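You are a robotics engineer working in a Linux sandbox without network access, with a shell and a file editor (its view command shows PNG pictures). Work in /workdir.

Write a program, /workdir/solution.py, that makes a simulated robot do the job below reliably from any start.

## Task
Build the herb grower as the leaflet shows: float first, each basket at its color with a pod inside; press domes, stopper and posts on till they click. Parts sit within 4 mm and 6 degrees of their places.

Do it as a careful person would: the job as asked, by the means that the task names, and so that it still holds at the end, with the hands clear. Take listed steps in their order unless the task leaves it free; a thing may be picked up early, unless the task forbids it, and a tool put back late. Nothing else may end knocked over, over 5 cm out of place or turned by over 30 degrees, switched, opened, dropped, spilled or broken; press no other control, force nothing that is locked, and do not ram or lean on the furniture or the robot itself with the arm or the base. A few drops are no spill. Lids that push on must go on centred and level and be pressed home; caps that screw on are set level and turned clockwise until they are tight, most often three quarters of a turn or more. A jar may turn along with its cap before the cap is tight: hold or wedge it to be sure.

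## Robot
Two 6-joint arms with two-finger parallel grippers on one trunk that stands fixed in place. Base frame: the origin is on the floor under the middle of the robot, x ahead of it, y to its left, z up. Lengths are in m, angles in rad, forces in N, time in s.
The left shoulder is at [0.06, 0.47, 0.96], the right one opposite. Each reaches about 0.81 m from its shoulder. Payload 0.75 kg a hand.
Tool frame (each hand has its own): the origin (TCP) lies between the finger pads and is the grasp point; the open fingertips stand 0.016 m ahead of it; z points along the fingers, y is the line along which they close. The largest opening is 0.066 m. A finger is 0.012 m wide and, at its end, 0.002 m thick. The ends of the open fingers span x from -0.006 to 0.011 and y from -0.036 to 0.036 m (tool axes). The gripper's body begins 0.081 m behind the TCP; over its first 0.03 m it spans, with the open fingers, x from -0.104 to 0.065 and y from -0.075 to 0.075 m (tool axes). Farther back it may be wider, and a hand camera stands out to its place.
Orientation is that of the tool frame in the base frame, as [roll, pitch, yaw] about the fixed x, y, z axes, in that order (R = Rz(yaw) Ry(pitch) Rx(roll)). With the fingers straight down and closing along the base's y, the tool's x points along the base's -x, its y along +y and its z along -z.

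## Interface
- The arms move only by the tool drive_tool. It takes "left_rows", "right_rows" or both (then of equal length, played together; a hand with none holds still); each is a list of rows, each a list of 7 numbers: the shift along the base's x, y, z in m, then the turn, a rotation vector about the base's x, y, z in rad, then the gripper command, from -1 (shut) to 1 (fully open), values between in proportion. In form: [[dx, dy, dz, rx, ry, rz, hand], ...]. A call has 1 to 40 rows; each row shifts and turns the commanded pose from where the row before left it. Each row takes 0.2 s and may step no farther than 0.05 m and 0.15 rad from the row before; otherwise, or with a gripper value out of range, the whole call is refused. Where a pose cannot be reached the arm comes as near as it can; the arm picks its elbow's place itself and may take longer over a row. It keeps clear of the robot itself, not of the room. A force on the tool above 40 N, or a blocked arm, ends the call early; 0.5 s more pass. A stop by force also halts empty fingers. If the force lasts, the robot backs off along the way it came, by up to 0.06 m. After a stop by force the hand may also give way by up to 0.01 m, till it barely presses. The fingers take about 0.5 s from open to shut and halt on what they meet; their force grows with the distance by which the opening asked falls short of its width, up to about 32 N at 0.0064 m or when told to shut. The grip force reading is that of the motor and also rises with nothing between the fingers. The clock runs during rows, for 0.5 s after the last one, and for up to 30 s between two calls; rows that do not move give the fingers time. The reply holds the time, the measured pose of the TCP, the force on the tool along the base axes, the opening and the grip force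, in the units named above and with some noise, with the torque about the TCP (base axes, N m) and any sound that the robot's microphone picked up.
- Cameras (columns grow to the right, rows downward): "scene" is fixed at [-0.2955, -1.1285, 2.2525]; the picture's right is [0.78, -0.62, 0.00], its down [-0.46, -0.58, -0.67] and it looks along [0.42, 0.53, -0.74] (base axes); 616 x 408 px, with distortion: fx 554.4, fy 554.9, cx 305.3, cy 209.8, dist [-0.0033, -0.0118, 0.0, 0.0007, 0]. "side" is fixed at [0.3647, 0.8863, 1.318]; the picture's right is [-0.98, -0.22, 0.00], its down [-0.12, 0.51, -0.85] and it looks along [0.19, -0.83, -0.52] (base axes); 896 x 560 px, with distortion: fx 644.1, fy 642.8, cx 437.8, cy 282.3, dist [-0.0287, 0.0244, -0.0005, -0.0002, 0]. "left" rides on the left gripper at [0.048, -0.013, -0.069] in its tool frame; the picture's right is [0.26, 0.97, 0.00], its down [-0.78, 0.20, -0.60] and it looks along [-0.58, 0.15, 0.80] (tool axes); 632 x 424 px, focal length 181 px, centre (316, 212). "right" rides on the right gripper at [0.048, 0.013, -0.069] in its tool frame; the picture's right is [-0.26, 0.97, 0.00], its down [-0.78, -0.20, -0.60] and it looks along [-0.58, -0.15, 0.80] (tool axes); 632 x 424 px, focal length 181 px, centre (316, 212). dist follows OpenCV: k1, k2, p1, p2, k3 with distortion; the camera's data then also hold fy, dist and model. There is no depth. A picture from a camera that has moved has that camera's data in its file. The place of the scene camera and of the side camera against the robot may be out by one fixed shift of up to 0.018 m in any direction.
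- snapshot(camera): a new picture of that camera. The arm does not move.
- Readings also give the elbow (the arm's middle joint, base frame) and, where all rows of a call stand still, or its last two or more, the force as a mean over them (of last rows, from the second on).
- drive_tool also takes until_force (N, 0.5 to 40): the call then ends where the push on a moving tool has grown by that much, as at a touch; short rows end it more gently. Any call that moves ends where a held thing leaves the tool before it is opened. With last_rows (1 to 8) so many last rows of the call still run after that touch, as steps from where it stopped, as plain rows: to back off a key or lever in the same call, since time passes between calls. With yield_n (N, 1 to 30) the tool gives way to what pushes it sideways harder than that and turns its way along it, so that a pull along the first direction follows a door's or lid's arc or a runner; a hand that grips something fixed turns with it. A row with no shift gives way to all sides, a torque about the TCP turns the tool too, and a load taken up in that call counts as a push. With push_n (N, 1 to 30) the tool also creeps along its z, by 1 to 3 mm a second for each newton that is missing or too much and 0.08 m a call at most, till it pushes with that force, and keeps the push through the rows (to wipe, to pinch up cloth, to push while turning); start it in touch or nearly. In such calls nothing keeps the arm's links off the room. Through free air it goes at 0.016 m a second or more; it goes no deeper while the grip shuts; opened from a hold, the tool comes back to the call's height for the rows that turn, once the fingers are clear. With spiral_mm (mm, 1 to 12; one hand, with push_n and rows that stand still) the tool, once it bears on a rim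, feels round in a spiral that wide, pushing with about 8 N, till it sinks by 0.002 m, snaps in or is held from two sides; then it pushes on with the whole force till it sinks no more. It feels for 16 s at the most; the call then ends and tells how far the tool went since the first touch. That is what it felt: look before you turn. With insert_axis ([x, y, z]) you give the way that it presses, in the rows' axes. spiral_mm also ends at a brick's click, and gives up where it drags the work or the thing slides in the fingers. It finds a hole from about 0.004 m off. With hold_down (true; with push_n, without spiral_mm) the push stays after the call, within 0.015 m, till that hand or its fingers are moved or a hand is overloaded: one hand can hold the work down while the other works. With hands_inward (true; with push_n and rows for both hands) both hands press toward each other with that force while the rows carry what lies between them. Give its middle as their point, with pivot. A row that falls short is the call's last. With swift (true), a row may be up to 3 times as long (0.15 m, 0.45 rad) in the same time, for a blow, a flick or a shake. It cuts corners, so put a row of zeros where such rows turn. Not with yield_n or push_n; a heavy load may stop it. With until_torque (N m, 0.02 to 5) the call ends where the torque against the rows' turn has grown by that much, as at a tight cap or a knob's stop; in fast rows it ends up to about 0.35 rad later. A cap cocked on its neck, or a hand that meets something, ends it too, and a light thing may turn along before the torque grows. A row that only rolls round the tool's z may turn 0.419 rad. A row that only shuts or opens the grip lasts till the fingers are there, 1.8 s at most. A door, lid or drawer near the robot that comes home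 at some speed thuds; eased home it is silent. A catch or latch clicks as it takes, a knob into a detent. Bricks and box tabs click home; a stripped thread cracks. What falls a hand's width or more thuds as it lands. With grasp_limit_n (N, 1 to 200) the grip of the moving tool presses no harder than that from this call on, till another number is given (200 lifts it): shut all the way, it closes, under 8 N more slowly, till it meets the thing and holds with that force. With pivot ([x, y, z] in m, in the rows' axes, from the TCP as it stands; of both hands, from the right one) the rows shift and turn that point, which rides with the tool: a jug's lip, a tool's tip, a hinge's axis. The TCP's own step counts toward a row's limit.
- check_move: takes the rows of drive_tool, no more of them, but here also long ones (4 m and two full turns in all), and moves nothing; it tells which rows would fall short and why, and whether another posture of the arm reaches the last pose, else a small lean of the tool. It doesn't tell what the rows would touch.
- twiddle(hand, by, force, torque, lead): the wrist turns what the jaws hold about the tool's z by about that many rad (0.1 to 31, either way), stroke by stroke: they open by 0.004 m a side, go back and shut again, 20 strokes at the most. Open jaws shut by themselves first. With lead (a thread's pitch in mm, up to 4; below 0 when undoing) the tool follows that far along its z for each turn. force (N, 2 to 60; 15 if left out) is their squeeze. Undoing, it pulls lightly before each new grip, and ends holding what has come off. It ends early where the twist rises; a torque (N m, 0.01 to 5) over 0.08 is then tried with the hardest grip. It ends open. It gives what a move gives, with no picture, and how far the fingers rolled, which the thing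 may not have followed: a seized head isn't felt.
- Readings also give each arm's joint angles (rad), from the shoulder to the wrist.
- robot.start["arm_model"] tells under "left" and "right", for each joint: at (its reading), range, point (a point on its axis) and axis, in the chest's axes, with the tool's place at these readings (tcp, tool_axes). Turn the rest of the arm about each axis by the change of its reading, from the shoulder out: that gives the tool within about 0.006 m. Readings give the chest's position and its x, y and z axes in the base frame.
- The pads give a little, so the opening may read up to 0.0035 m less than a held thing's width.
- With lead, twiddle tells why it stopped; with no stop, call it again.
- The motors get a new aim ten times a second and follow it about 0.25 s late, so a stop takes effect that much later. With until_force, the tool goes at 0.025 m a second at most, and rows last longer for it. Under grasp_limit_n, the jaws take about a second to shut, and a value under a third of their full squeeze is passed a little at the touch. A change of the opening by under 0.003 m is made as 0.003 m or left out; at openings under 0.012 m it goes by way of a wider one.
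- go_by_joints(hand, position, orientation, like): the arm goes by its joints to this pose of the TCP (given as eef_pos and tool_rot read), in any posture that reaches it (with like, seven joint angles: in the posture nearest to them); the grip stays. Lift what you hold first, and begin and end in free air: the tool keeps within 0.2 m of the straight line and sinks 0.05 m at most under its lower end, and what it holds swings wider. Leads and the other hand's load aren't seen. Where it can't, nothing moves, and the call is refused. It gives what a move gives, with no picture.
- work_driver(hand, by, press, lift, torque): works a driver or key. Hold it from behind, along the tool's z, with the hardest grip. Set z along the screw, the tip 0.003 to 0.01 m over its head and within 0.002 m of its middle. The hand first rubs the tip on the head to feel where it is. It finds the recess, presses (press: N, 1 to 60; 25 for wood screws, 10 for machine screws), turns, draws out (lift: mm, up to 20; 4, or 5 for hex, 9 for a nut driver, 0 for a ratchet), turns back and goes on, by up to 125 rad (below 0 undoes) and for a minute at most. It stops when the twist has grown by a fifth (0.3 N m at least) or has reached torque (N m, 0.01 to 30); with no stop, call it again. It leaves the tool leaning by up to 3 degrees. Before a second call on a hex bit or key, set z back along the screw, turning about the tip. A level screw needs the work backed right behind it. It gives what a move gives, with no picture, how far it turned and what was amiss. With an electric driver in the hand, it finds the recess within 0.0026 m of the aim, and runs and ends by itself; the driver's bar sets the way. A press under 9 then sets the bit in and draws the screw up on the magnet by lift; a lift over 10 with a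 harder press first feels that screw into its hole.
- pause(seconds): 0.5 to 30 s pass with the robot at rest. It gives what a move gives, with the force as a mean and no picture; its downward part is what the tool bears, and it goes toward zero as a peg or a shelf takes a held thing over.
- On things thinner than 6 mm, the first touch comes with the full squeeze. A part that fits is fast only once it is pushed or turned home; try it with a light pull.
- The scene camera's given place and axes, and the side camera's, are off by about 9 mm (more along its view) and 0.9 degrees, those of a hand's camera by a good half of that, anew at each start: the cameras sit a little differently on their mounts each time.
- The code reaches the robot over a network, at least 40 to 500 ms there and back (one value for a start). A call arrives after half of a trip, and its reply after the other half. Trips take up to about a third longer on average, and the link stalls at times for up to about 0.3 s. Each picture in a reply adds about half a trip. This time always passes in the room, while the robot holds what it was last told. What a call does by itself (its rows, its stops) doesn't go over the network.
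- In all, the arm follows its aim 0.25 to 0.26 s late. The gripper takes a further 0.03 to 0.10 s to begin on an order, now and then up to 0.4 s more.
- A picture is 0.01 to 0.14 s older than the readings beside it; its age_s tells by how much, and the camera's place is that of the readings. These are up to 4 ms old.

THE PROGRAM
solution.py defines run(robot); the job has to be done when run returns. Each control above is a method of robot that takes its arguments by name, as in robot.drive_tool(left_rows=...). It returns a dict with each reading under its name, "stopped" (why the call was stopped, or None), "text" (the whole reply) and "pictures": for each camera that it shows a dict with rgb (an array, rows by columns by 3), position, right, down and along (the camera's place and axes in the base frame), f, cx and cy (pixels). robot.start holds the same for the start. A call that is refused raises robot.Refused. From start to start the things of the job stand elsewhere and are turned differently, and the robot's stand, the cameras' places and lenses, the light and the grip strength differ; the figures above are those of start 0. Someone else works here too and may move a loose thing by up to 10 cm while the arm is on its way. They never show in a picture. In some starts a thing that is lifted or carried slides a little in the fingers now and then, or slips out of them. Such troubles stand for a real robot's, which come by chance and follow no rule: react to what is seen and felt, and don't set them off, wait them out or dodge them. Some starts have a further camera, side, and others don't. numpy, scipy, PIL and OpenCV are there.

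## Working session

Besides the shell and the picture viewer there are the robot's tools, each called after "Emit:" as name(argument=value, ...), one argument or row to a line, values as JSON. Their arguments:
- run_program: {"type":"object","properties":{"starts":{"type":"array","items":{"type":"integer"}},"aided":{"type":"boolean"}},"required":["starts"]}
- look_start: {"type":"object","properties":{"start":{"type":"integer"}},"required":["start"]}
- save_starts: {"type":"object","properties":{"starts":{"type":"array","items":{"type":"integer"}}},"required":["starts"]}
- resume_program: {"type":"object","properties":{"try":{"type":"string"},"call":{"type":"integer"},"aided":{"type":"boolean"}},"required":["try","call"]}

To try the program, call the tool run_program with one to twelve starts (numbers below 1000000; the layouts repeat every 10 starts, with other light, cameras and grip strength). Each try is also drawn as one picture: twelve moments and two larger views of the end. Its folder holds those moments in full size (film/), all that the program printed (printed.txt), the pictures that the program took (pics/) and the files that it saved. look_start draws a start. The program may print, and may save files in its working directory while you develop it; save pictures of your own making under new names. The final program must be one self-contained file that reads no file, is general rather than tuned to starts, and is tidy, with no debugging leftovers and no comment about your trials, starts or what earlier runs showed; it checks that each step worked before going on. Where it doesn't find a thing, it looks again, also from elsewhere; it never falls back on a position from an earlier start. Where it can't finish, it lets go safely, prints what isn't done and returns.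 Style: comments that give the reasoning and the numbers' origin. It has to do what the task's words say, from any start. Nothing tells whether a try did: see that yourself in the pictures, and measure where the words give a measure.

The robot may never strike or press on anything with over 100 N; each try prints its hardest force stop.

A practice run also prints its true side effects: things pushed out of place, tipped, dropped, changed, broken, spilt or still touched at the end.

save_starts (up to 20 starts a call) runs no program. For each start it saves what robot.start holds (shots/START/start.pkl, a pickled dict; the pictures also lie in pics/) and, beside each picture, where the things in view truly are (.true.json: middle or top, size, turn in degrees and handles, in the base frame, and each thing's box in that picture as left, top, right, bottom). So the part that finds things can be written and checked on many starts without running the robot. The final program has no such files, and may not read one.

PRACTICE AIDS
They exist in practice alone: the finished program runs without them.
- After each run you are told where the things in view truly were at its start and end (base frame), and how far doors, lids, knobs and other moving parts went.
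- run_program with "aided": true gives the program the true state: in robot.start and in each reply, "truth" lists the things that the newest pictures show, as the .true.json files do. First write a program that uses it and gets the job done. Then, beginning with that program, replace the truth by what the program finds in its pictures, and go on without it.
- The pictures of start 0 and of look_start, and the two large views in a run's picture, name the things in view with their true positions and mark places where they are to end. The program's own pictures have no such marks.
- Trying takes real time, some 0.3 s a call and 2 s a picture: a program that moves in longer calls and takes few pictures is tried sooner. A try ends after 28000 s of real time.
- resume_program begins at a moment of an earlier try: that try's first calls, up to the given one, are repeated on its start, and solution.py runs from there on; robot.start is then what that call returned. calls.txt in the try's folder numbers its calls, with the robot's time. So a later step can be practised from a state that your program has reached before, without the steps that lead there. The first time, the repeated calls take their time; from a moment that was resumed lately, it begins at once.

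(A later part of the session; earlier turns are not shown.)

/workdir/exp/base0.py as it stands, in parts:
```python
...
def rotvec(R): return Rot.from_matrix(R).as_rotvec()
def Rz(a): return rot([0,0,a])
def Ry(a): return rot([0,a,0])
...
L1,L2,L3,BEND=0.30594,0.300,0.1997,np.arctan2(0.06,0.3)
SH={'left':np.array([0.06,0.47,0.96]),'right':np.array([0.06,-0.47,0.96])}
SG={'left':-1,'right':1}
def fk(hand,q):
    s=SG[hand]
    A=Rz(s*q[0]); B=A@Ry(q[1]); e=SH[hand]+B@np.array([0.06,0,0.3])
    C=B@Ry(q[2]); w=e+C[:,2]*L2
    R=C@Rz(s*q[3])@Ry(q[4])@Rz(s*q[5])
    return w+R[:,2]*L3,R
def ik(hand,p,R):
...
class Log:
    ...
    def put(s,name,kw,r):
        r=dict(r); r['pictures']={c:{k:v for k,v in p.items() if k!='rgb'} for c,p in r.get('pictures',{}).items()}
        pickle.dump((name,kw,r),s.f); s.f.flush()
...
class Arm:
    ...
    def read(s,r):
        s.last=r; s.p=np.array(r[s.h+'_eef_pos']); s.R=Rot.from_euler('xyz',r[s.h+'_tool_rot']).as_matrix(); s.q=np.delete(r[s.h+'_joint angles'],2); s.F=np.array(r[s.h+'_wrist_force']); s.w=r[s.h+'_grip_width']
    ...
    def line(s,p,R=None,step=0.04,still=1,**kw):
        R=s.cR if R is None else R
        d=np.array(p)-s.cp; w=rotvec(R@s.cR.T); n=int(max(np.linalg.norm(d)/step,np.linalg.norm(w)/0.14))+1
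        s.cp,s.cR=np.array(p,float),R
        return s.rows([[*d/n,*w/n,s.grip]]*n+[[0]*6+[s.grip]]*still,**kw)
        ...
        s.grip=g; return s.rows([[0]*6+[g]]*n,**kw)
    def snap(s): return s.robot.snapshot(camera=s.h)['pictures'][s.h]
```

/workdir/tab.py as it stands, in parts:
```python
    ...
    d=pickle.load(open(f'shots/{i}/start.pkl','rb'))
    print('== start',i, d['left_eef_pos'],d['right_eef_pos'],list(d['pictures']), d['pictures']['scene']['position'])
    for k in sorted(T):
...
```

```bash
cd /workdir; ls runs/003_start0 runs/003_start0/pics | head -30; awk 'NR%3==0' runs/003_start0/out.txt; cat > util.py <<'E'
import pickle,glob,cv2,numpy as np,re,os
from scipy.spatial.transform import Rotation as Rot
np.set_printoptions(precision=4,suppress=True,linewidth=200)
def rundir(r):
    return r if '/' in str(r) else glob.glob(f'/workdir/runs/{int(r):03d}_*')[0]
def calls(r):
    f=open(rundir(r)+'/log.pkl','rb'); L=[]
    while True:
        try: L.append(pickle.load(f))
        except Exception: return L
def pics(r,load=True):
    """every picture after the start, with the readings before it"""
    d=rundir(r); files=sorted([f for f in glob.glob(d+'/pics/*.png') if not os.path.basename(f).startswith('000_')],key=lambda f:int(os.path.basename(f).split('_')[0]))
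    out=[];last=None;k=0
    for i,(name,kw,rep) in enumerate(calls(r)):
        if 'left_eef_pos' in rep: last=rep
        if name=='snapshot':
            c=kw['camera']; p=dict(rep['pictures'][c]); p['cam']=c; p['file']=files[k]; k+=1; p['call']=i
            assert p['file'].endswith(c+'.png')
            if load: p['rgb']=cv2.imread(p['file'])[...,::-1].copy()
            p['read']=last; p['truth']=rep.get('truth'); out.append(p)
    return out
def sheet(ims,n,name='/workdir/v/a.png',scale=1,labels=None,rgb=True):
    ims=[cv2.resize(np.ascontiguousarray(i[...,::-1] if rgb else i),None,fx=scale,fy=scale,interpolation=cv2.INTER_CUBIC if scale>1 else cv2.INTER_AREA) for i in ims]
    h=max(i.shape[0] for i in ims);w=max(i.shape[1] for i in ims)
    S=np.zeros((h*((len(ims)+n-1)//n),w*n,3),np.uint8)
    for k,i in enumerate(ims):
        if labels is not None: cv2.putText(i,str(labels[k]),(3,16),0,0.55,(0,255,255),2)
        S[k//n*h:k//n*h+i.shape[0],k%n*w:k%n*w+i.shape[1]]=i
    cv2.imwrite(name,S)
E
python3 -c "
from util import *
P=pics(3); print(len(P))
I=[0,2,4,7,10,13,16,19,22,52,55,58,61,64,67]
sheet([P[i]['rgb'] for i in I],3,labels=I)
"
```

```text
runs/003_start0:
calls.txt
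film
film.png
log.pkl
out.txt
pics
printed.txt
solution.py

runs/003_start0/pics:
000_left.json
000_left.png
000_right.json
000_right.png
000_scene.json
000_scene.png
000_side.json
000_side.png
003_left.json
003_left.png
006_left.json
006_left.png
008_left.json
008_left.png
010_left.json
010_left.png
013_left.json
013_left.png
015_left.json
left [0.495 0.449 1.017] 0.51 0.35 [-0.2 -1.6 -3.4] [-0.5  0.8 -0.4] [13.3 -2.4  2.3]
left [0.569 0.414 0.99 ] 1.25 0.2 [-3.1 -0.3 -5.9] [ 0.6  1.  -0.6] [ 0.4 -0.4 -1.5]
left [0.658 0.434 0.99 ] 1.03 0.68 [-1.4 -0.2  3.2] [-0.  -0.2 -0.7] [0.7 0.3 3.8]
left [0.483 0.165 1.015] -0.44 -0.04 [-0.7  4.4 -2. ] [0.4 1.5 3.4] [-19.1  13.2  -9. ]
left [0.504 0.359 0.99 ] 1.13 0.07 [ 0.5  2.1 -9.3] [-0.1  1.5  3.1] [17.5 -4.3  1.7]
left [0.591 0.422 0.99 ] 1.0 -0.24 [ 1.2  6.9 -2.6] [0.2 1.2 3.4] [6.  0.7 3.8]
left [0.483 0.447 0.99 ] -1.01 0.58 [ 1.1  3.3 -5.7] [-1.   3.8  2.4] [13.7  2.7  0.6]
left [0.476 0.044 0.968] -1.71 0.28 [-0.8  4.1 -4.3] [1.1 2.2 3.1] [-19.5  16.4  -6.7]
left [0.499 0.387 0.99 ] 1.05 0.47 [ 1.9  2.2 -7.7] [-0.8  0.2  2.7] [14.  -5.8  1.3]
left [0.561 0.278 1.006] -1.67 0.53 [ 0.2  6.2 -2.8] [1.2 3.  3.1] [-19.6   3.7  -4.8]
left [0.603 0.376 0.99 ] 0.44 0.52 [-2.1  5.  -3.6] [-1.9  0.7  2.6] [-14.5   4.1  -2.5]
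left [0.418 0.313 0.99 ] -1.34 0.56 [ 1.8  4.7 -3.6] [0.7 3.8 2.6] [12.4 -2.9  0.8]
right [ 0.384 -0.085  0.966] 1.31 0.31 [-1.5 -2.4 -6. ] [-0.9  0.4 -0.3] [-4.2 -4.1 -2.5]
right [ 0.534 -0.235  0.908] 1.21 0.34 [-4.1 -1.8 -2.5] [-0.3  0.3  0.2] [-12.6  -4.5  -0.3]
right [ 0.56  -0.314  0.973] -0.69 0.28 [  0.5   1.1 -12.8] [-1.6  1.7 -0. ] [18.2  6.1  0. ]
right [ 0.617 -0.328  0.997] 0.76 0.23 [-1.   0.4 -2.8] [-0.5  0.2 -0.4] [-22.2  -3.8  -6.4]
right [ 0.503 -0.149  0.943] 0.19 0.34 [-3.5 -1.1 -3.2] [-1.5  0.6 -0.1] [-10.7  -9.1   0. ]
right [ 0.51  -0.154  0.998] 0.4 0.54 [-2.1 -2.3 -3.7] [-1.   0.3 -0.1] [-10.6  -8.9  -2.6]
right [ 0.448 -0.217  0.941] -0.34 0.48 [-0.6 -0.5 -8.4] [-2.2  0.9 -0.4] [ 9.2  9.6 -1.8]
right [ 0.47  -0.015  0.912] 1.36 0.27 [-0.7 -1.8 -3.5] [-0.4 -0.  -0.3] [-17.7 -17.7  -4.1]
right [0.476 0.016 0.93 ] 0.52 0.31 [-2.4  2.5 -0.1] [-0.6 -0.4 -0.3] [-1.9 -2.4  2.4]
right [ 0.579 -0.366  0.96 ] -1.28 -0.12 [-1.3  1.5 -1.6] [-1.2  1.7  0.5] [-21.2  -3.9  -4.3]
right [ 0.607 -0.218  0.896] 0.92 0.45 [ -2.4  -1.6 -16.9] [-0.7  1.5 -0.5] [16.3  7.1 -1.8]
right [ 0.548 -0.198  0.979] -0.47 0.55 [-0.8 -1.5 -3.3] [-1.6  0.9 -0.3] [-13.7 -12.1  -3.1]
88
```

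View /workdir/v/a.png

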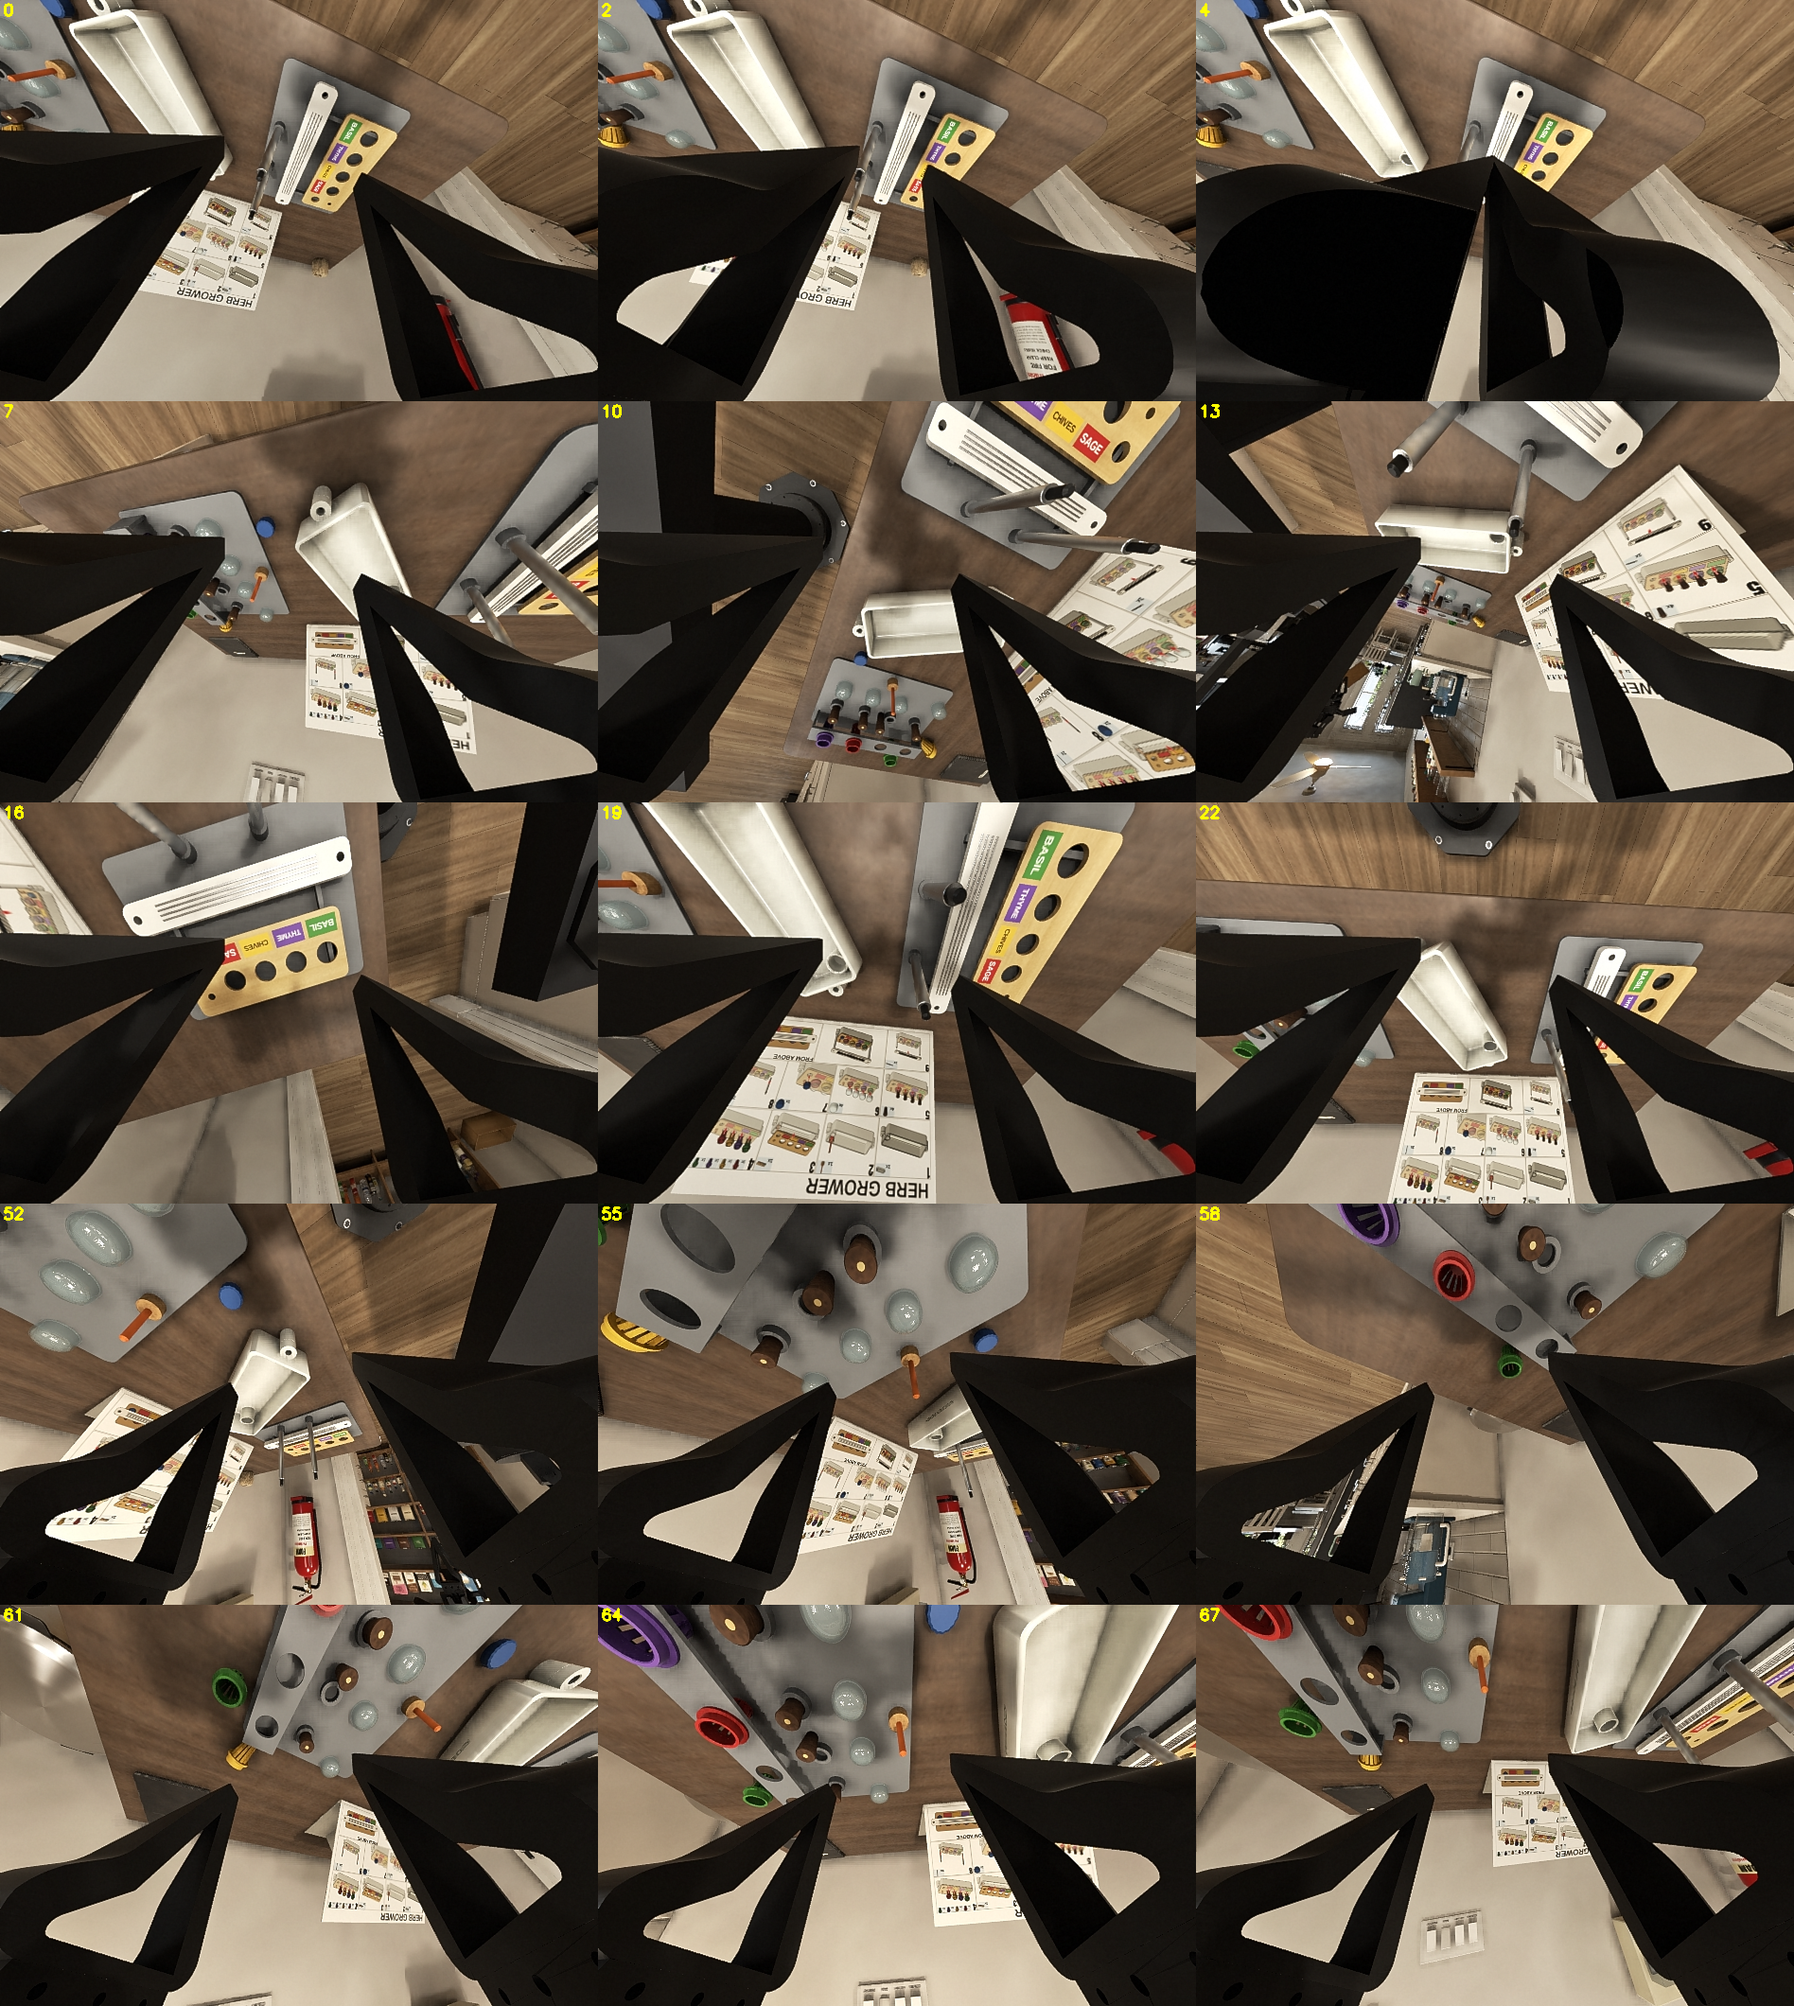

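```bash
cd /workdir; head -13 runs/003_start0/out.txt; python3 - <<'E'
from util import *
L=calls(3)
known=None
for i,(n,kw,r) in enumerate(L):
    if n=='drive_tool':
        ex={k:v for k,v in r.items() if not any(s in k for s in('eef_pos','tool_rot','wrist_force','ft_torque','grip_','joint angles','elbow','chest','mean force','text','truth','pictures','time_s','stopped','allow a turn'))}
        if ex or r['stopped']: print(i,ex,r['stopped'])
print(L[35][2]['text'])
P=pics(3,False)
for p in P[4:16]+P[50:56]:
    h=p['cam'];r=p['read'];R=Rot.from_euler('xyz',r[h+'_tool_rot']).as_matrix()
    print(h,R.T@(p['position']-r[h+'_eef_pos'])*1000,R.T@p['along'],p['age_s'],r[h+'_joint angles'])
E
```

```text
left [0.433 0.382 0.99 ] -0.83 0.12 [-0.6  0.3  6.6] [-0.8  0.6  0.1] [ 1.7 -1.2  5.3]
left [0.388 0.012 0.967] -0.51 0.32 [-5.6  1.3 -1.4] [ 0.1  0.7 -0.4] [-9.4 13.5 -3.1]
left [0.495 0.449 1.017] 0.51 0.35 [-0.2 -1.6 -3.4] [-0.5  0.8 -0.4] [13.3 -2.4  2.3]
left [0.473 0.193 1.002] 0.71 0.06 [-2.9  1.1  0.3] [ 0.5 -0.7 -0.4] [-14.   10.1  -5.4]
left [0.425 0.175 0.99 ] -1.49 -0.25 [-1.2  0.5  1.5] [-0.4  1.3  0.5] [-5.6  6.4 -1.4]
left [0.569 0.414 0.99 ] 1.25 0.2 [-3.1 -0.3 -5.9] [ 0.6  1.  -0.6] [ 0.4 -0.4 -1.5]
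left [0.508 0.26  1.019] 0.91 0.16 [ 1.5 -1.8 -9.9] [0.9 0.4 0.1] [ 16.1 -10.3   2.3]
left [0.6   0.306 1.009] -1.45 0.43 [-1.7  1.  -0.4] [-0.2  2.   0.1] [-23.8   3.1  -6.6]
left [0.658 0.434 0.99 ] 1.03 0.68 [-1.4 -0.2  3.2] [-0.  -0.2 -0.7] [0.7 0.3 3.8]
left [0.542 0.171 1.009] -1.93 0.43 [  3.    6.3 -13.8] [2.1 3.5 3.1] [ 4.3 -1.4 -2.4]
left [0.534 0.415 0.99 ] 0.91 -0.23 [  1.5   3.5 -11.1] [-0.   2.7  3.1] [22.9 -0.7  3.9]
left [0.483 0.165 1.015] -0.44 -0.04 [-0.7  4.4 -2. ] [0.4 1.5 3.4] [-19.1  13.2  -9. ]
left [0.453 0.394 0.99 ] -1.32 -0.01 [ 1.4  2.3 -5.6] [0.7 2.3 3.7] [13.5 -3.1  2.8]
32 {'left hand out of reach, approached as far as the arm can': 'row 27 (row 27: the arm is stretched; short by 0.006 m and 0.07 rad)'} None
taken
left [ 47.6807 -11.046  -69.4373] [-0.5757  0.1531  0.8032] 0.045 [0.511, -0.038, 0.0, 1.667, -0.093, 1.347, 0.518]
left [ 47.6807 -11.046  -69.4373] [-0.5757  0.1527  0.8033] 0.03 [0.511, -0.038, 0.0, 1.667, -0.091, 1.347, 0.518]
left [ 48.8933 -11.6051 -69.705 ] [-0.5764  0.1516  0.803 ] 0.025 [0.185, 0.037, 0.0, 1.745, 0.094, 1.271, -0.672]
left [ 48.3351 -11.1854 -69.5183] [-0.5762  0.1517  0.8031] 0.036 [1.004, 0.546, 0.0, 1.121, -0.147, 1.206, 0.524]
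left [ 47.1023 -11.4075 -69.4628] [-0.5759  0.1529  0.8031] 0.03 [0.143, 0.089, 0.0, 1.655, -0.216, 1.138, 0.707]
left [ 46.5438 -11.4225 -69.6106] [-0.5758  0.1536  0.8031] 0.045 [0.62, 0.476, 0.0, 1.086, -0.068, 1.56, 1.321]
left [ 49.461  -12.559  -69.3572] [-0.5774  0.1518  0.8023] 0.044 [0.742, 0.541, 0.0, 1.033, -0.148, 1.763, -0.756]
left [ 46.1485 -12.4504 -69.5431] [-0.5769  0.1518  0.8026] 0.037 [0.192, 0.541, 0.0, 1.052, -0.204, 1.539, 1.436]
left [ 46.3905 -11.9012 -69.3113] [-0.5763  0.1519  0.803 ] 0.042 [0.508, 0.487, 0.0, 1.054, -0.166, 1.588, 1.41]
left [ 48.978  -12.2341 -70.0666] [-0.5767  0.1518  0.8028] 0.018 [0.148, 0.73, 0.0, 0.686, 0.421, 1.632, -1.246]
left [ 46.6173 -11.9293 -68.3385] [-0.5774  0.1533  0.8019] 0.028 [0.264, 0.759, 0.0, 0.775, -0.656, 1.419, 1.321]
left [ 48.7577 -13.302  -69.9019] [-0.5766  0.1524  0.8027] 0.047 [0.398, 0.972, 0.0, 0.267, 0.447, 1.897, -1.319]
right [ 49.3993  12.8064 -69.6586] [-0.5752 -0.1554  0.8032] 0.023 [0.628, 0.953, 0.0, 0.33, -0.405, 1.782, 1.269]
right [ 48.5546  13.4924 -70.0344] [-0.5757 -0.1525  0.8033] 0.048 [0.314, 0.349, 0.0, 1.456, -0.031, 1.333, 0.438]
right [ 47.0539  13.3791 -69.6433] [-0.5774 -0.1529  0.8019] 0.048 [0.815, 0.344, 0.0, 1.466, 0.159, 1.075, -0.548]
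right [ 48.2363  13.8478 -70.2649] [-0.5762 -0.1535  0.8028] 0.039 [0.616, -0.141, 0.0, 2.29, -0.728, 0.49, 1.047]
right [ 46.5441  12.7513 -70.292 ] [-0.5778 -0.153   0.8017] 0.042 [0.853, 0.443, 0.0, 1.492, -0.187, 1.255, -1.292]
right [ 46.979   13.8863 -69.9203] [-0.5771 -0.1529  0.8022] 0.043 [0.367, 0.501, 0.0, 1.414, 0.297, 1.021, -0.974]
```

```bash
cd /workdir; cat > sfm.py <<'E'
"""Offline structure from motion: true camera poses of the hand pictures of a run."""
from util import *
import sys, scipy.sparse as sp, scipy.sparse.linalg as spl
def rot(v): return cv2.Rodrigues(np.asarray(v,float))[0]
def run(r,sel=None):
    P=[p for p in pics(r) if p['cam'] in('left','right')]
    if sel: P=[p for i,p in enumerate(P) if sel(i,p)]
    sift=cv2.SIFT_create(1500,contrastThreshold=0.015,enable_precise_upscale=True)
    for p in P:
        g=cv2.cvtColor(p['rgb'],cv2.COLOR_RGB2GRAY)
        dark=cv2.morphologyEx((g<28).astype(np.uint8),cv2.MORPH_OPEN,np.ones((7,7)))
        m=1-cv2.dilate(dark,np.ones((15,15)))
        k,d=sift.detectAndCompute(g,m)
        p['uv']=np.array([a.pt for a in k]); d=np.sqrt(d/d.sum(1,keepdims=True)); p['d']=d
        p['R']=np.array([p['right'],p['down'],p['along']]).T; u,_,v=np.linalg.svd(p['R']); p['R']=u@v; p['t']=np.array(p['position']); p['R0']=p['R'].copy(); p['t0']=p['t'].copy()
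        p['n']=(p['uv']-[p['cx']-.5,p['cy']-.5])/p['f']
    off=np.cumsum([0]+[len(p['uv']) for p in P]); par=np.arange(off[-1])
    def find(a):
        while par[a]!=a: par[a]=par[par[a]]; a=par[a]
        return a
    for i,a in enumerate(P):
        for j in range(i):
            b=P[j]
            if a['along']@b['along']<0.45: continue
            S=a['d']@b['d'].T; m=S.argmax(1); top=np.partition(S,-2,1)[:,-2:]
            d1=np.sqrt(np.maximum(2-2*top[:,1],0)); d2=np.sqrt(np.maximum(2-2*top[:,0],0))
            g=np.where((d1<0.75*d2)&(S.argmax(0)[m]==np.arange(len(m))))[0]
            if len(g)<15: continue
            E,inl=cv2.findEssentialMat(a['n'][g],b['n'][m[g]],np.eye(3),cv2.USAC_MAGSAC,0.999,0.8/180)
            if inl is None or inl.sum()<15: continue
            for k in g[inl.ravel()>0]: par[find(off[i]+k)]=find(off[j]+m[k])
    root=np.array([find(a) for a in range(off[-1])]); cam=np.repeat(np.arange(len(P)),np.diff(off)); N=np.vstack([p['n'] for p in P])
    order=np.argsort(root); groups=np.split(order,np.where(np.diff(root[order]))[0]+1)
    groups=[g for g in groups if len(g)>=3 and len(set(cam[g]))==len(g)]
    Rs=np.array([p['R'] for p in P]); ts=np.array([p['t'] for p in P])
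    def tri(groups):
        X=[];G=[]
        for g in groups:
            d=np.einsum('nij,nj->ni',Rs[cam[g]],np.c_[N[g],np.ones(len(g))]); d/=np.linalg.norm(d,axis=1)[:,None]
            if np.ptp(ts[cam[g]],axis=0).max()<0.05: continue
            A=np.eye(3)-d[:,:,None]*d[:,None,:]; x=np.linalg.solve(A.sum(0)+1e-9*np.eye(3),np.einsum('nij,nj->i',A,ts[cam[g]]))
            z=((x-ts[cam[g]])*Rs[cam[g],:,2]).sum(1)
            if z.min()>0.06 and z.max()<5: X.append(x);G.append(g)
        return np.array(X),G
    for rnd,sc in enumerate([8,3,1,0.5,0.4]):
        X,G=tri(groups); o=np.concatenate(G); pi=np.repeat(np.arange(len(G)),[len(g) for g in G]); ci=cam[o]; nC=len(P)
        for it in range(6):
            d=X[pi]-ts[ci]; Y=np.einsum('nji,nj->ni',Rs[ci],d); z=np.maximum(Y[:,2],0.03); e=(Y[:,:2]/z[:,None]-N[o])*180.6
            Jp=np.zeros((len(o),2,3)); Jp[:,0,0]=Jp[:,1,1]=180.6/z; Jp[:,:,2]=-180.6*Y[:,:2]/z[:,None]**2
            JX=np.einsum('nak,njk->naj',Jp,Rs[ci]); Jw=np.cross(JX,d[:,None,:])
            en=np.linalg.norm(e,axis=1); w=np.sqrt(1/(1+(en/sc)**2))/0.3
            V=np.concatenate([-JX,Jw,JX],2)*w[:,None,None]
            cols=np.c_[ci[:,None]*6+np.arange(6),nC*6+pi[:,None]*3+np.arange(3)]
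            J=sp.csr_matrix((V.ravel(),(np.repeat(np.arange(2*len(o)),9),np.repeat(cols,2,0).ravel())),shape=(2*len(o),nC*6+3*len(X)))
            pw=np.r_[np.tile([1/0.01**2]*3+[1/0.08**2]*3,nC),np.full(3*len(X),1.0)]
            pe=np.r_[np.concatenate([np.r_[ts[k]-P[k]['t0'],Rot.from_matrix(Rs[k]@P[k]['R0'].T).as_rotvec()] for k in range(nC)]),np.zeros(3*len(X))]
            H=(J.T@J+sp.diags(pw)).tocsc(); g=J.T@(e*w[:,None]).ravel()+pw*pe
            n=nC*6; B=H[n:,n:]; Bb=np.array([[B.diagonal(b-a)[min(a,b)::3] for b in range(3)] for a in range(3)]).transpose(2,0,1)
            Bi=sp.bsr_matrix((np.linalg.inv(Bb),np.arange(len(X)),np.arange(len(X)+1))).tocsr(); C=H[:n,n:]
            dc=-np.linalg.solve((H[:n,:n]-C@Bi@C.T).toarray(),g[:n]-C@(Bi@g[n:])); dX=-Bi@(g[n:]+C.T@dc)
            dc=dc.reshape(-1,6); ts+=dc[:,:3]; Rs=Rot.from_rotvec(dc[:,3:]).as_matrix()@Rs; X+=dX.reshape(-1,3)
        print(sc,len(X),len(o),np.median(en))
    for k,p in enumerate(P):
        p['R']=Rs[k];p['t']=ts[k];p['nobs']=int(((ci==k)&(en<1)).sum())
        for a in('rgb','d','uv','n'): del p[a]
    good=np.bincount(pi,en<0.7)>=np.maximum(3,0.8*np.bincount(pi))
    pickle.dump((P,X[good]),open(rundir(r)+'/sfm.pkl','wb'))
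    return P,X[good]
if __name__=='__main__':
    P,X=run(int(sys.argv[1]))
    print([p['nobs'] for p in P])
    for p in P[::3]: print(p['cam'],p['nobs'],np.round((p['t']-p['t0'])*1000,1),np.round(np.degrees(Rot.from_matrix(p['R']@p['R0'].T).as_rotvec()),2),np.round(np.degrees(Rot.from_matrix(p['R0'].T@p['R']).as_rotvec()),2))
E
time python3 sfm.py 3
```

```text
8 1621 8344 0.3515424280359296
3 1618 8334 0.2999397247093333
1 1618 8334 0.25793812053369125
0.5 1616 8326 0.21820050084188702
0.4 1616 8326 0.20586586559718756
[193, 171, 173, 131, 108, 162, 135, 103, 86, 127, 20, 61, 148, 105, 39, 79, 87, 173, 79, 178, 92, 86, 239, 87, 125, 180, 85, 127, 94, 94, 32, 147, 97, 51, 63, 113, 179, 114, 74, 86, 77, 63, 143, 131, 105, 148, 198, 140, 18, 89, 109, 11, 20, 104, 39, 132, 10, 115, 9, 43, 0, 56, 46, 99, 103, 55, 37, 38, 21, 74, 6, 86, 16, 6, 105, 116, 97, 23, 29, 9, 83, 8, 41, 27]
left 193 [ 6.1  1.2 -0.6] [-1.87 -0.38  4.27] [-0.12  1.81 -4.31]
left 131 [ 5.8  1.  -0.6] [-1.87 -0.41  4.29] [-0.15  1.83 -4.32]
left 135 [ 4.5 -6.5 -0.9] [-1.14  0.01  4.65] [-0.84  2.46 -4.01]
left 127 [ 0.6  6.3 -2.6] [-1.22 -0.69  4.33] [ 0.53  1.86 -4.12]
left 148 [-0.3  9.  -1.3] [-1.26 -1.2   4.15] [ 0.57  1.89 -4.04]
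left 79 [ -3.8 -13.9   2. ] [-0.08  1.6   4.1 ] [-0.89  2.62 -3.43]
left 79 [ 0.5 -8.1 -4.2] [-0.61 -0.5   4.59] [-0.9   2.64 -3.74]
left 86 [  0.8 -11.1  -2.4] [-0.82  0.29  4.42] [-0.88  2.43 -3.68]
left 125 [1.2 9.5 0.8] [-2.1  -1.63  3.43] [ 0.75  2.03 -3.77]
left 127 [ 6.9 -4.8 -0.6] [-2.16  0.58  4.26] [-0.28  1.84 -4.43]
left 32 [8.8 5.  0.5] [-2.65 -0.88  3.97] [-0.82  1.87 -4.4 ]
left 51 [ 8.  -8.1  5. ] [-3.07  1.79  3.45] [-0.53  2.2  -4.4 ]
left 179 [ 6.5  3.  -1.8] [-1.81 -0.33  4.02] [ 0.35  1.65 -4.08]
left 86 [ 8.6 -1.7  5. ] [-2.82  0.3   4.05] [-0.61  2.45 -4.26]
right 143 [-1.3 -1.7  0.5] [ 1.05 -0.63  0.78] [-0.33  1.38  0.32]
right 148 [-1.1 -1.7  0.7] [ 1.03 -0.66  0.81] [-0.35  1.39  0.31]
right 18 [-2.8 -2.3  0.4] [ 1.11 -0.43  0.91] [0.75 1.23 0.39]
right 11 [-4.9  4.3  6.2] [ 0.47 -0.11  0.67] [0.03 0.77 0.28]
right 39 [-1.7 -2.7  1.3] [1.23 0.05 1.07] [1.05 1.19 0.37]
right 115 [-4.2  4.   2. ] [ 0.91 -1.    0.3 ] [-1.31  0.45 -0.11]
right 0 [0. 0. 0.] [0. 0. 0.] [0. 0. 0.]
right 99 [-4.5  2.1 -0.3] [ 0.89 -0.98  0.55] [-1.28  0.59 -0.28]
right 37 [-5.8 -0.8  0.2] [ 0.15 -1.48 -0.28] [-0.65 -0.55 -1.25]
right 74 [ 0.1 -2.1  2. ] [ 0.61 -1.04  0.42] [-1.14  0.58 -0.1 ]
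right 16 [-10.    2.2  -3.9] [ 1.51 -0.64  0.98] [-1.66 -0.01 -0.95]
right 116 [-4.6  4.3  1.7] [ 0.84 -0.85  0.31] [-1.14  0.49 -0.01]
right 29 [-2.1  2.1 -0.8] [ 0.9  -0.77  0.6 ] [-0.72  1.06  0.35]
right 8 [-8.3  1.1  0.3] [ 1.33 -1.32  0.07] [-1.   -0.57 -1.48]
real	0m18.005s
user	0m29.700s
sys	0m1.384s
```

```bash
cd /workdir; cat > kinfit.py <<'E'
from util import *
import sys
exec(open('/workdir/exp/base0.py').read())
from scipy.optimize import least_squares
r=int(sys.argv[1])
P,X=pickle.load(open(rundir(r)+'/sfm.pkl','rb')); L=calls(r)
def chain(hand,q,dl=np.zeros(3)):
    s=SG[hand]; A=Rz(s*q[0]); B=A@Ry(q[1]); o=SH[hand]; e=o+B@np.array([0.06,0,0.3])*(1+dl[0]/L1)
    C=B@Ry(q[2]); w=e+C[:,2]*(L2+dl[1]); E=C@Rz(s*q[3]); F=E@Ry(q[4]); R=F@Rz(s*q[5]); p=w+R[:,2]*L3
    return p,R,np.array([o,o,e,w,w,w]),np.array([[0,0,s],A[:,1],A[:,1],s*C[:,2],E[:,1],s*R[:,2]])
# given camera place against the readings
for h in('left','right'):
    Q=[p for p in P if p['cam']==h]; A=[];b=[];A2=[];b2=[]
    for p in Q:
        R=Rot.from_euler('xyz',p['read'][h+'_tool_rot']).as_matrix(); A.append(np.c_[R,np.eye(3)]); b.append(p['position']-p['read'][h+'_eef_pos'])
    x=np.linalg.lstsq(np.vstack(A),np.concatenate(b),rcond=None)[0]; print(h,'given mount, shift',x*1000,np.std(np.vstack(A)@x-np.concatenate(b))*1000)
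    Rm=Rot.from_matrix([Rot.from_euler('xyz',p['read'][h+'_tool_rot']).as_matrix().T@p['R0'] for p in Q]).mean().as_matrix()
    for p in Q:
        q=np.delete(p['read'][h+'_joint angles'],2); p['qr']=q
        R=p['R0']@Rm.T; p['q']=ik(h,p['t0']-R@x[:3]-x[3:],R); p['Rm']=Rm; p['tm']=x[:3]
        prev=[np.delete(c[2][h+'_joint angles'],2) for c in L[:p['call']] if h+'_joint angles' in c[2]]
        p['dir']=np.zeros(6)
        for j in range(6):
            for a in prev[::-1]:
                if abs(a[j]-q[j])>0.02: p['dir'][j]=np.sign(q[j]-a[j]); break
        tp,R,O,Ax=chain(h,p['q'])
        ms=[(1,(O[1]+O[2])/2,0.8),(2,(O[2]+O[3])/2,0.8),(5,tp-0.11*R[:,2],0.9)]
        p['g']=np.array([sum(np.cross(c-O[j],[0,0,-9.81*m])@Ax[j] for k,c,m in ms if k>=j) for j in range(6)])
        p['tau']=np.array([np.cross(tp-O[j],p['read'][h+'_wrist_force'])@Ax[j]+Ax[j]@p['read'][h+'_ft_torque'] for j in range(6)])
    print('  q from cam - q read',np.mean([p['q']-p['qr'] for p in Q],0),np.std([p['q']-p['qr'] for p in Q],0))
    print('  Rm',Rm.T)
P=[p for p in P if p['nobs']>=30]
names=['off','mt','mr','sag','back','dl','base','tau','gain','gsign']
size=dict(off=6,mt=3,mr=3,sag=6,back=6,dl=3,base=6,tau=6,gain=6,gsign=6)
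def fit(use,show=False):
    n=sum(size[k] for k in use)
    def unpack(x,h):
        v=x[7+(h=='right')*n:][:n]; d={k:np.zeros(size[k]) for k in names}; i=0
        for k in use: d[k]=v[i:i+size[k]]; i+=size[k]
        return d
    def res(x):
        G=rot(x[:3]); out=[]; U={h:unpack(x,h) for h in SG}
        for p in P:
            h=p['cam']; d=U[h]
            tp,R,_,_=chain(h,p['q']+d['off']+d['sag']*p['g']*.1+d['back']*p['dir']+d['tau']*p['tau']*.1+d['gain']*p['q']+d['gsign']*np.tanh(p['g']/0.05),d['dl'])
            B=rot(d['base'][3:]); tp=SH[h]+d['base'][:3]+B@(tp-SH[h]); R=B@R
            t=tp+R@(p['tm']+d['mt']); Rc=R@rot(d['mr'])@p['Rm']
            c=np.array([.5,0,.9]); tw=c+(1+x[6])*G@(p['t']-c)+x[3:6]
            out.append(np.r_[(t-tw)/0.0005,rotvec(Rc@(G@p['R']).T)/0.002])
        return np.r_[np.concatenate(out),x/0.05]
    s=least_squares(res,np.zeros(7+2*n),loss='soft_l1',f_scale=1.5); e=s.fun[:6*len(P)].reshape(-1,6)
    print(use)
    for h in SG:
        m=np.array([p['cam']==h for p in P]); print('   ',h,'rms mm',np.sqrt((e[m,:3]**2).mean(0))*.5,'deg',np.sqrt((e[m,3:]**2).mean(0))*.002/D)
        if show:
            for k,v in unpack(s.x,h).items():
                if k in use: print('        ',k,v*1000)
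    if show: print(s.x[:7])
    return s.x
b=['off','mt','mr']
fit(b,True); fit(b+['sag']); fit(b+['back']); fit(b+['tau']);fit(b+['gain']);fit(b+['dl','base']); fit(b+['sag','back','gsign'],True); fit(names,True)
E
time python3 kinfit.py 3
```

```text
left given mount, shift [ 47.7674 -12.6918 -69.3035   0.0725   1.4667   0.2773] 0.15038086841211887
  q from cam - q read [ 0.0001 -0.0013  0.0015 -0.0002 -0.0001  0.0011] [0.0005 0.001  0.0016 0.0014 0.0014 0.0006]
  Rm [[ 0.2556  0.9668 -0.0002]
 [-0.7763  0.2051 -0.5961]
 [-0.5762  0.1525  0.8029]]
right given mount, shift [ 47.7249  12.6331 -69.4519  -0.8882   1.0026   0.5102] 0.18049202960345492
  q from cam - q read [-0.0001 -0.0015  0.002   0.0004 -0.0006  0.0003] [0.0006 0.0008 0.0013 0.0012 0.0009 0.001 ]
  Rm [[-0.2567  0.9665 -0.    ]
 [-0.7759 -0.2061 -0.5963]
 [-0.5763 -0.1531  0.8028]]
['off', 'mt', 'mr']
    left rms mm [0.4763 0.5256 0.5134] deg [0.0657 0.0526 0.0516]
         off [ -8.4679  -5.5767   3.8392  12.673  -17.8779  36.2257]
         mt [-9.4926  4.7324  8.9173]
         mr [  5.8857  -2.505  -36.3705]
    right rms mm [1.1243 0.7693 0.5928] deg [0.0576 0.1018 0.1025]
         off [  2.1503  -1.4671  -4.9844   3.4078 -20.2226  -6.9226]
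         mt [-4.0209  2.7701  3.6685]
         mr [ 1.9469  3.501  -7.1077]
[-0.0067 -0.0062  0.0036  0.008   0.0024 -0.0012 -0.0083]
['off', 'mt', 'mr', 'sag']
    left rms mm [0.4737 0.5201 0.5066] deg [0.0652 0.0535 0.0529]
    right rms mm [1.1226 0.7716 0.5296] deg [0.059  0.1072 0.1023]
['off', 'mt', 'mr', 'back']
    left rms mm [0.4637 0.5134 0.4994] deg [0.068  0.0568 0.0517]
    right rms mm [1.1016 0.7884 0.5751] deg [0.0585 0.0996 0.1012]
['off', 'mt', 'mr', 'tau']
    left rms mm [0.4671 0.5205 0.515 ] deg [0.0665 0.0515 0.0521]
    right rms mm [1.1143 0.7785 0.5899] deg [0.0535 0.1032 0.1036]
['off', 'mt', 'mr', 'gain']
    left rms mm [0.4384 0.4938 0.4979] deg [0.0653 0.0524 0.0528]
    right rms mm [1.0861 0.7484 0.5935] deg [0.0551 0.1005 0.0982]
['off', 'mt', 'mr', 'dl', 'base']
    left rms mm [0.2027 0.2346 0.231 ] deg [0.0543 0.0512 0.0507]
    right rms mm [0.4824 0.335  0.2738] deg [0.0493 0.1001 0.1022]
['off', 'mt', 'mr', 'sag', 'back', 'gsign']
    left rms mm [0.4675 0.5099 0.4926] deg [0.0659 0.0565 0.0532]
         off [ -8.7359  -2.2096   5.6639  12.7404 -18.2241  36.1599]
         mt [-9.4889  4.7645  8.9205]
         mr [  5.9255  -2.6256 -36.3071]
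         sag [ -0.      -1.3089 -18.6493  12.4965  15.4705   0.    ]
         back [-0.12   -0.3745 -0.6725  0.1377 -0.2146 -0.1172]
         gsign [-0.     -2.2096  5.6639 -0.1526  0.0532 -0.    ]
    right rms mm [1.0869 0.7965 0.4757] deg [0.0671 0.1111 0.0986]
         off [  2.2443   0.6745   4.5887   3.3909 -20.2721  -6.9443]
         mt [-3.9067  2.8942  3.7861]
         mr [ 1.6592  4.2943 -7.1342]
         sag [  0.      -2.1446 -41.0453  10.2597  22.4844   0.    ]
         back [-0.199   0.9315  0.8668 -0.5203  0.2373 -0.0312]
         gsign [ 0.      0.6745  4.5887 -1.1512 -0.2165  0.    ]
[-0.0066 -0.006   0.0037  0.0081  0.0026 -0.0014 -0.0086]
['off', 'mt', 'mr', 'sag', 'back', 'dl', 'base', 'tau', 'gain', 'gsign']
    left rms mm [0.2161 0.2542 0.2483] deg [0.055  0.0487 0.0454]
         off [ -1.7114  -1.0042   6.3571  12.5956 -15.7472  36.4196]
         mt [-28.6942   8.7177 -61.0981]
         mr [  5.7232  -2.5759 -36.5003]
         sag [-0.      0.4107 -5.724   2.606  -9.6859  0.    ]
         back [ 0.1094  0.0128  0.093   0.0165 -0.073  -0.2357]
         dl [-153.3341 -150.7282    0.    ]
         base [  40.4595 -236.0575   -9.5902    1.3408    0.8405    1.7113]
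         tau [ 0.3603 -0.4946  0.0849  6.6269  0.2746 -6.7511]
         gain [-0.7492 -4.7437 -4.071  -0.9587 -2.4944  0.5425]
         gsign [ 0.     -1.0042  6.3571 -0.1575 -0.1317  0.    ]
    right rms mm [0.4924 0.3801 0.2579] deg [0.0492 0.0867 0.0911]
         off [  0.4698   4.2034   3.1463   2.9143 -21.6889  -6.5417]
         mt [-25.6855  -4.9368 -62.6057]
         mr [ 3.0824  2.8329 -6.6211]
         sag [ -0.     -15.9062   0.3678   4.0262  11.1947  -0.    ]
         back [-0.0073  1.1212  1.1306 -0.3672 -0.3864  0.1074]
         dl [-153.4077 -149.113    -0.    ]
         base [ 37.4109 234.5709  -8.7909   3.8214   3.4833   0.4697]
         tau [ 1.4298  0.6068  0.2147 18.2694 -0.3344 -8.0895]
         gain [-3.0723  4.3992 -4.6723  0.1301 -2.3813  1.3184]
         gsign [ 0.      4.2034  3.1463 -0.3882 -0.8179  0.    ]
[-0.0043 -0.0034 -0.0005 -0.1775  0.      0.0188 -0.5059]
real	0m58.370s
user	1m10.935s
sys	0m0.053s
```

```bash
cd /workdir; cat > track.py <<'E'
from util import *
import sys
exec(open('/workdir/exp/base0.py').read())
def chain(hand,q):
    s=SG[hand]; A=Rz(s*q[0]); B=A@Ry(q[1]); o=SH[hand]; e=o+B@np.array([0.06,0,0.3])
    C=B@Ry(q[2]); w=e+C[:,2]*L2; E=C@Rz(s*q[3]); F=E@Ry(q[4]); R=F@Rz(s*q[5]); p=w+R[:,2]*L3
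    return p,R,np.array([o,o,e,w,w,w]),np.array([[0,0,s],A[:,1],A[:,1],s*C[:,2],E[:,1],s*R[:,2]])
def trace(r,h):
    L=calls(r); s=L[0][2]; cp,cR=fk(h,np.delete(s['arm_model'][h]['at'],2)); out=[]
    for n,kw,rep in L[1:]:
        if h+'_rows' in kw:
            Q=[ik(h,cp,cR)]
            for row in kw[h+'_rows']: cp=cp+row[:3]; cR=rot(row[3:6])@cR; Q.append(ik(h,cp,cR))
        elif n=='pause': Q=[ik(h,cp,cR)]
        else: continue
        q=np.delete(rep[h+'_joint angles'],2); tp,R,O,Ax=chain(h,q)
        ms=[(1,(O[1]+O[2])/2,0.8),(2,(O[2]+O[3])/2,0.8),(5,tp-0.11*R[:,2],0.9)]
        g=np.array([sum(np.cross(c-O[j],[0,0,-9.81*m])@Ax[j] for k,c,m in ms if k>=j) for j in range(6)])
        F=rep.get(h+'_mean force',rep[h+'_wrist_force'])
        tau=np.array([np.cross(tp-O[j],F)@Ax[j]+Ax[j]@rep[h+'_ft_torque'] for j in range(6)])
        out.append(dict(Q=np.array(Q),q=q,g=g,tau=tau,t=rep['time_s'],rep=rep,cp=cp,cR=cR,kw=kw))
    return out
if __name__=='__main__':
    T=trace(3,'right')[7:]
    S=np.full((900,1500,3),255,np.uint8)
    for j in range(6):
        e=np.array([t['q'][j]-t['Q'][-1,j] for t in T]); v=np.array([t['Q'][-3,j]-t['Q'][-4,j] for t in T]); g=np.array([t['g'][j] for t in T]); tau=np.array([t['tau'][j] for t in T])
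        A=np.c_[np.ones(len(e)),np.sign(v),g,np.sign(v)*abs(g)]; x=np.linalg.lstsq(A,e,rcond=None)[0]
        A2=np.c_[np.ones(len(e)),tau,g]; x2=np.linalg.lstsq(A2,e,rcond=None)[0]
        print(j,'e mrad ~ 1,sign,g,sign*g',x*1000,'res',np.std(A@x-e)*1000,'| ~1,tau,g',x2*1000,np.std(A2@x2-e)*1000, 'tau range',tau.min(),tau.max(),'g',g.min(),g.max())
        ox,oy=j%3*500+250,j//3*450+225; cv2.line(S,(ox-240,oy),(ox+240,oy),0);cv2.line(S,(ox,oy-220),(ox,oy+220),0)
        for a,b in zip(v,e): cv2.circle(S,(int(ox+a*2000),int(oy-b*6000)),3,(0,0,255),-1)
    cv2.imwrite('v/a.png',cv2.resize(S,None,fx=.6,fy=.6,interpolation=cv2.INTER_AREA))
E
python3 track.py
```

```text
0 e mrad ~ 1,sign,g,sign*g [ 6.5048 -2.1978  0.      0.    ] res 5.0845023648704935 | ~1,tau,g [6.2897 1.8755 0.    ] 5.329533892666774 tau range -1.8883005347848125 1.672663099992897 g 0.0 0.0
1 e mrad ~ 1,sign,g,sign*g [-32.8139 -37.9322   5.7386   3.5642] res 12.76324852311311 | ~1,tau,g [ 3.2899 -9.0782  2.3138] 12.86653331201841 tau range -1.2112415135915513 3.112648451586795 g 3.0103165922836723 9.956153460181978
2 e mrad ~ 1,sign,g,sign*g [-97.6142  26.5343  24.3192  -6.2651] res 27.461585648232447 | ~1,tau,g [-86.7245   0.3276  21.4235] 27.569991077252116 tau range -5.691616034790513 5.485374511167624 g 3.4614883429062875 4.140506907323657
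3 e mrad ~ 1,sign,g,sign*g [-12.0738  -1.5893  53.1079  69.9034] res 7.99770468862699 | ~1,tau,g [-12.2302  -8.336   -4.7094] 8.403311561193508 tau range -0.7653530335550335 0.4301089702214871 g -0.47399909859917744 0.3866326037132642
4 e mrad ~ 1,sign,g,sign*g [ 13.2707   4.4403 -36.7612 -39.6099] res 19.88155494194023 | ~1,tau,g [ 13.251    0.9266 -16.2754] 19.9091180238156 tau range -5.17079933217484 4.771752433278941 g -0.16119115178361437 0.39571359760325037
5 e mrad ~ 1,sign,g,sign*g [10.2672 -3.0025 -0.     -0.    ] res 10.831205701049248 | ~1,tau,g [10.644  47.7454 -0.    ] 10.976304501767489 tau range -0.10632835511880856 0.08759037239050763 g -5.734090335468446e-16 1.4023988500295912e-16
```

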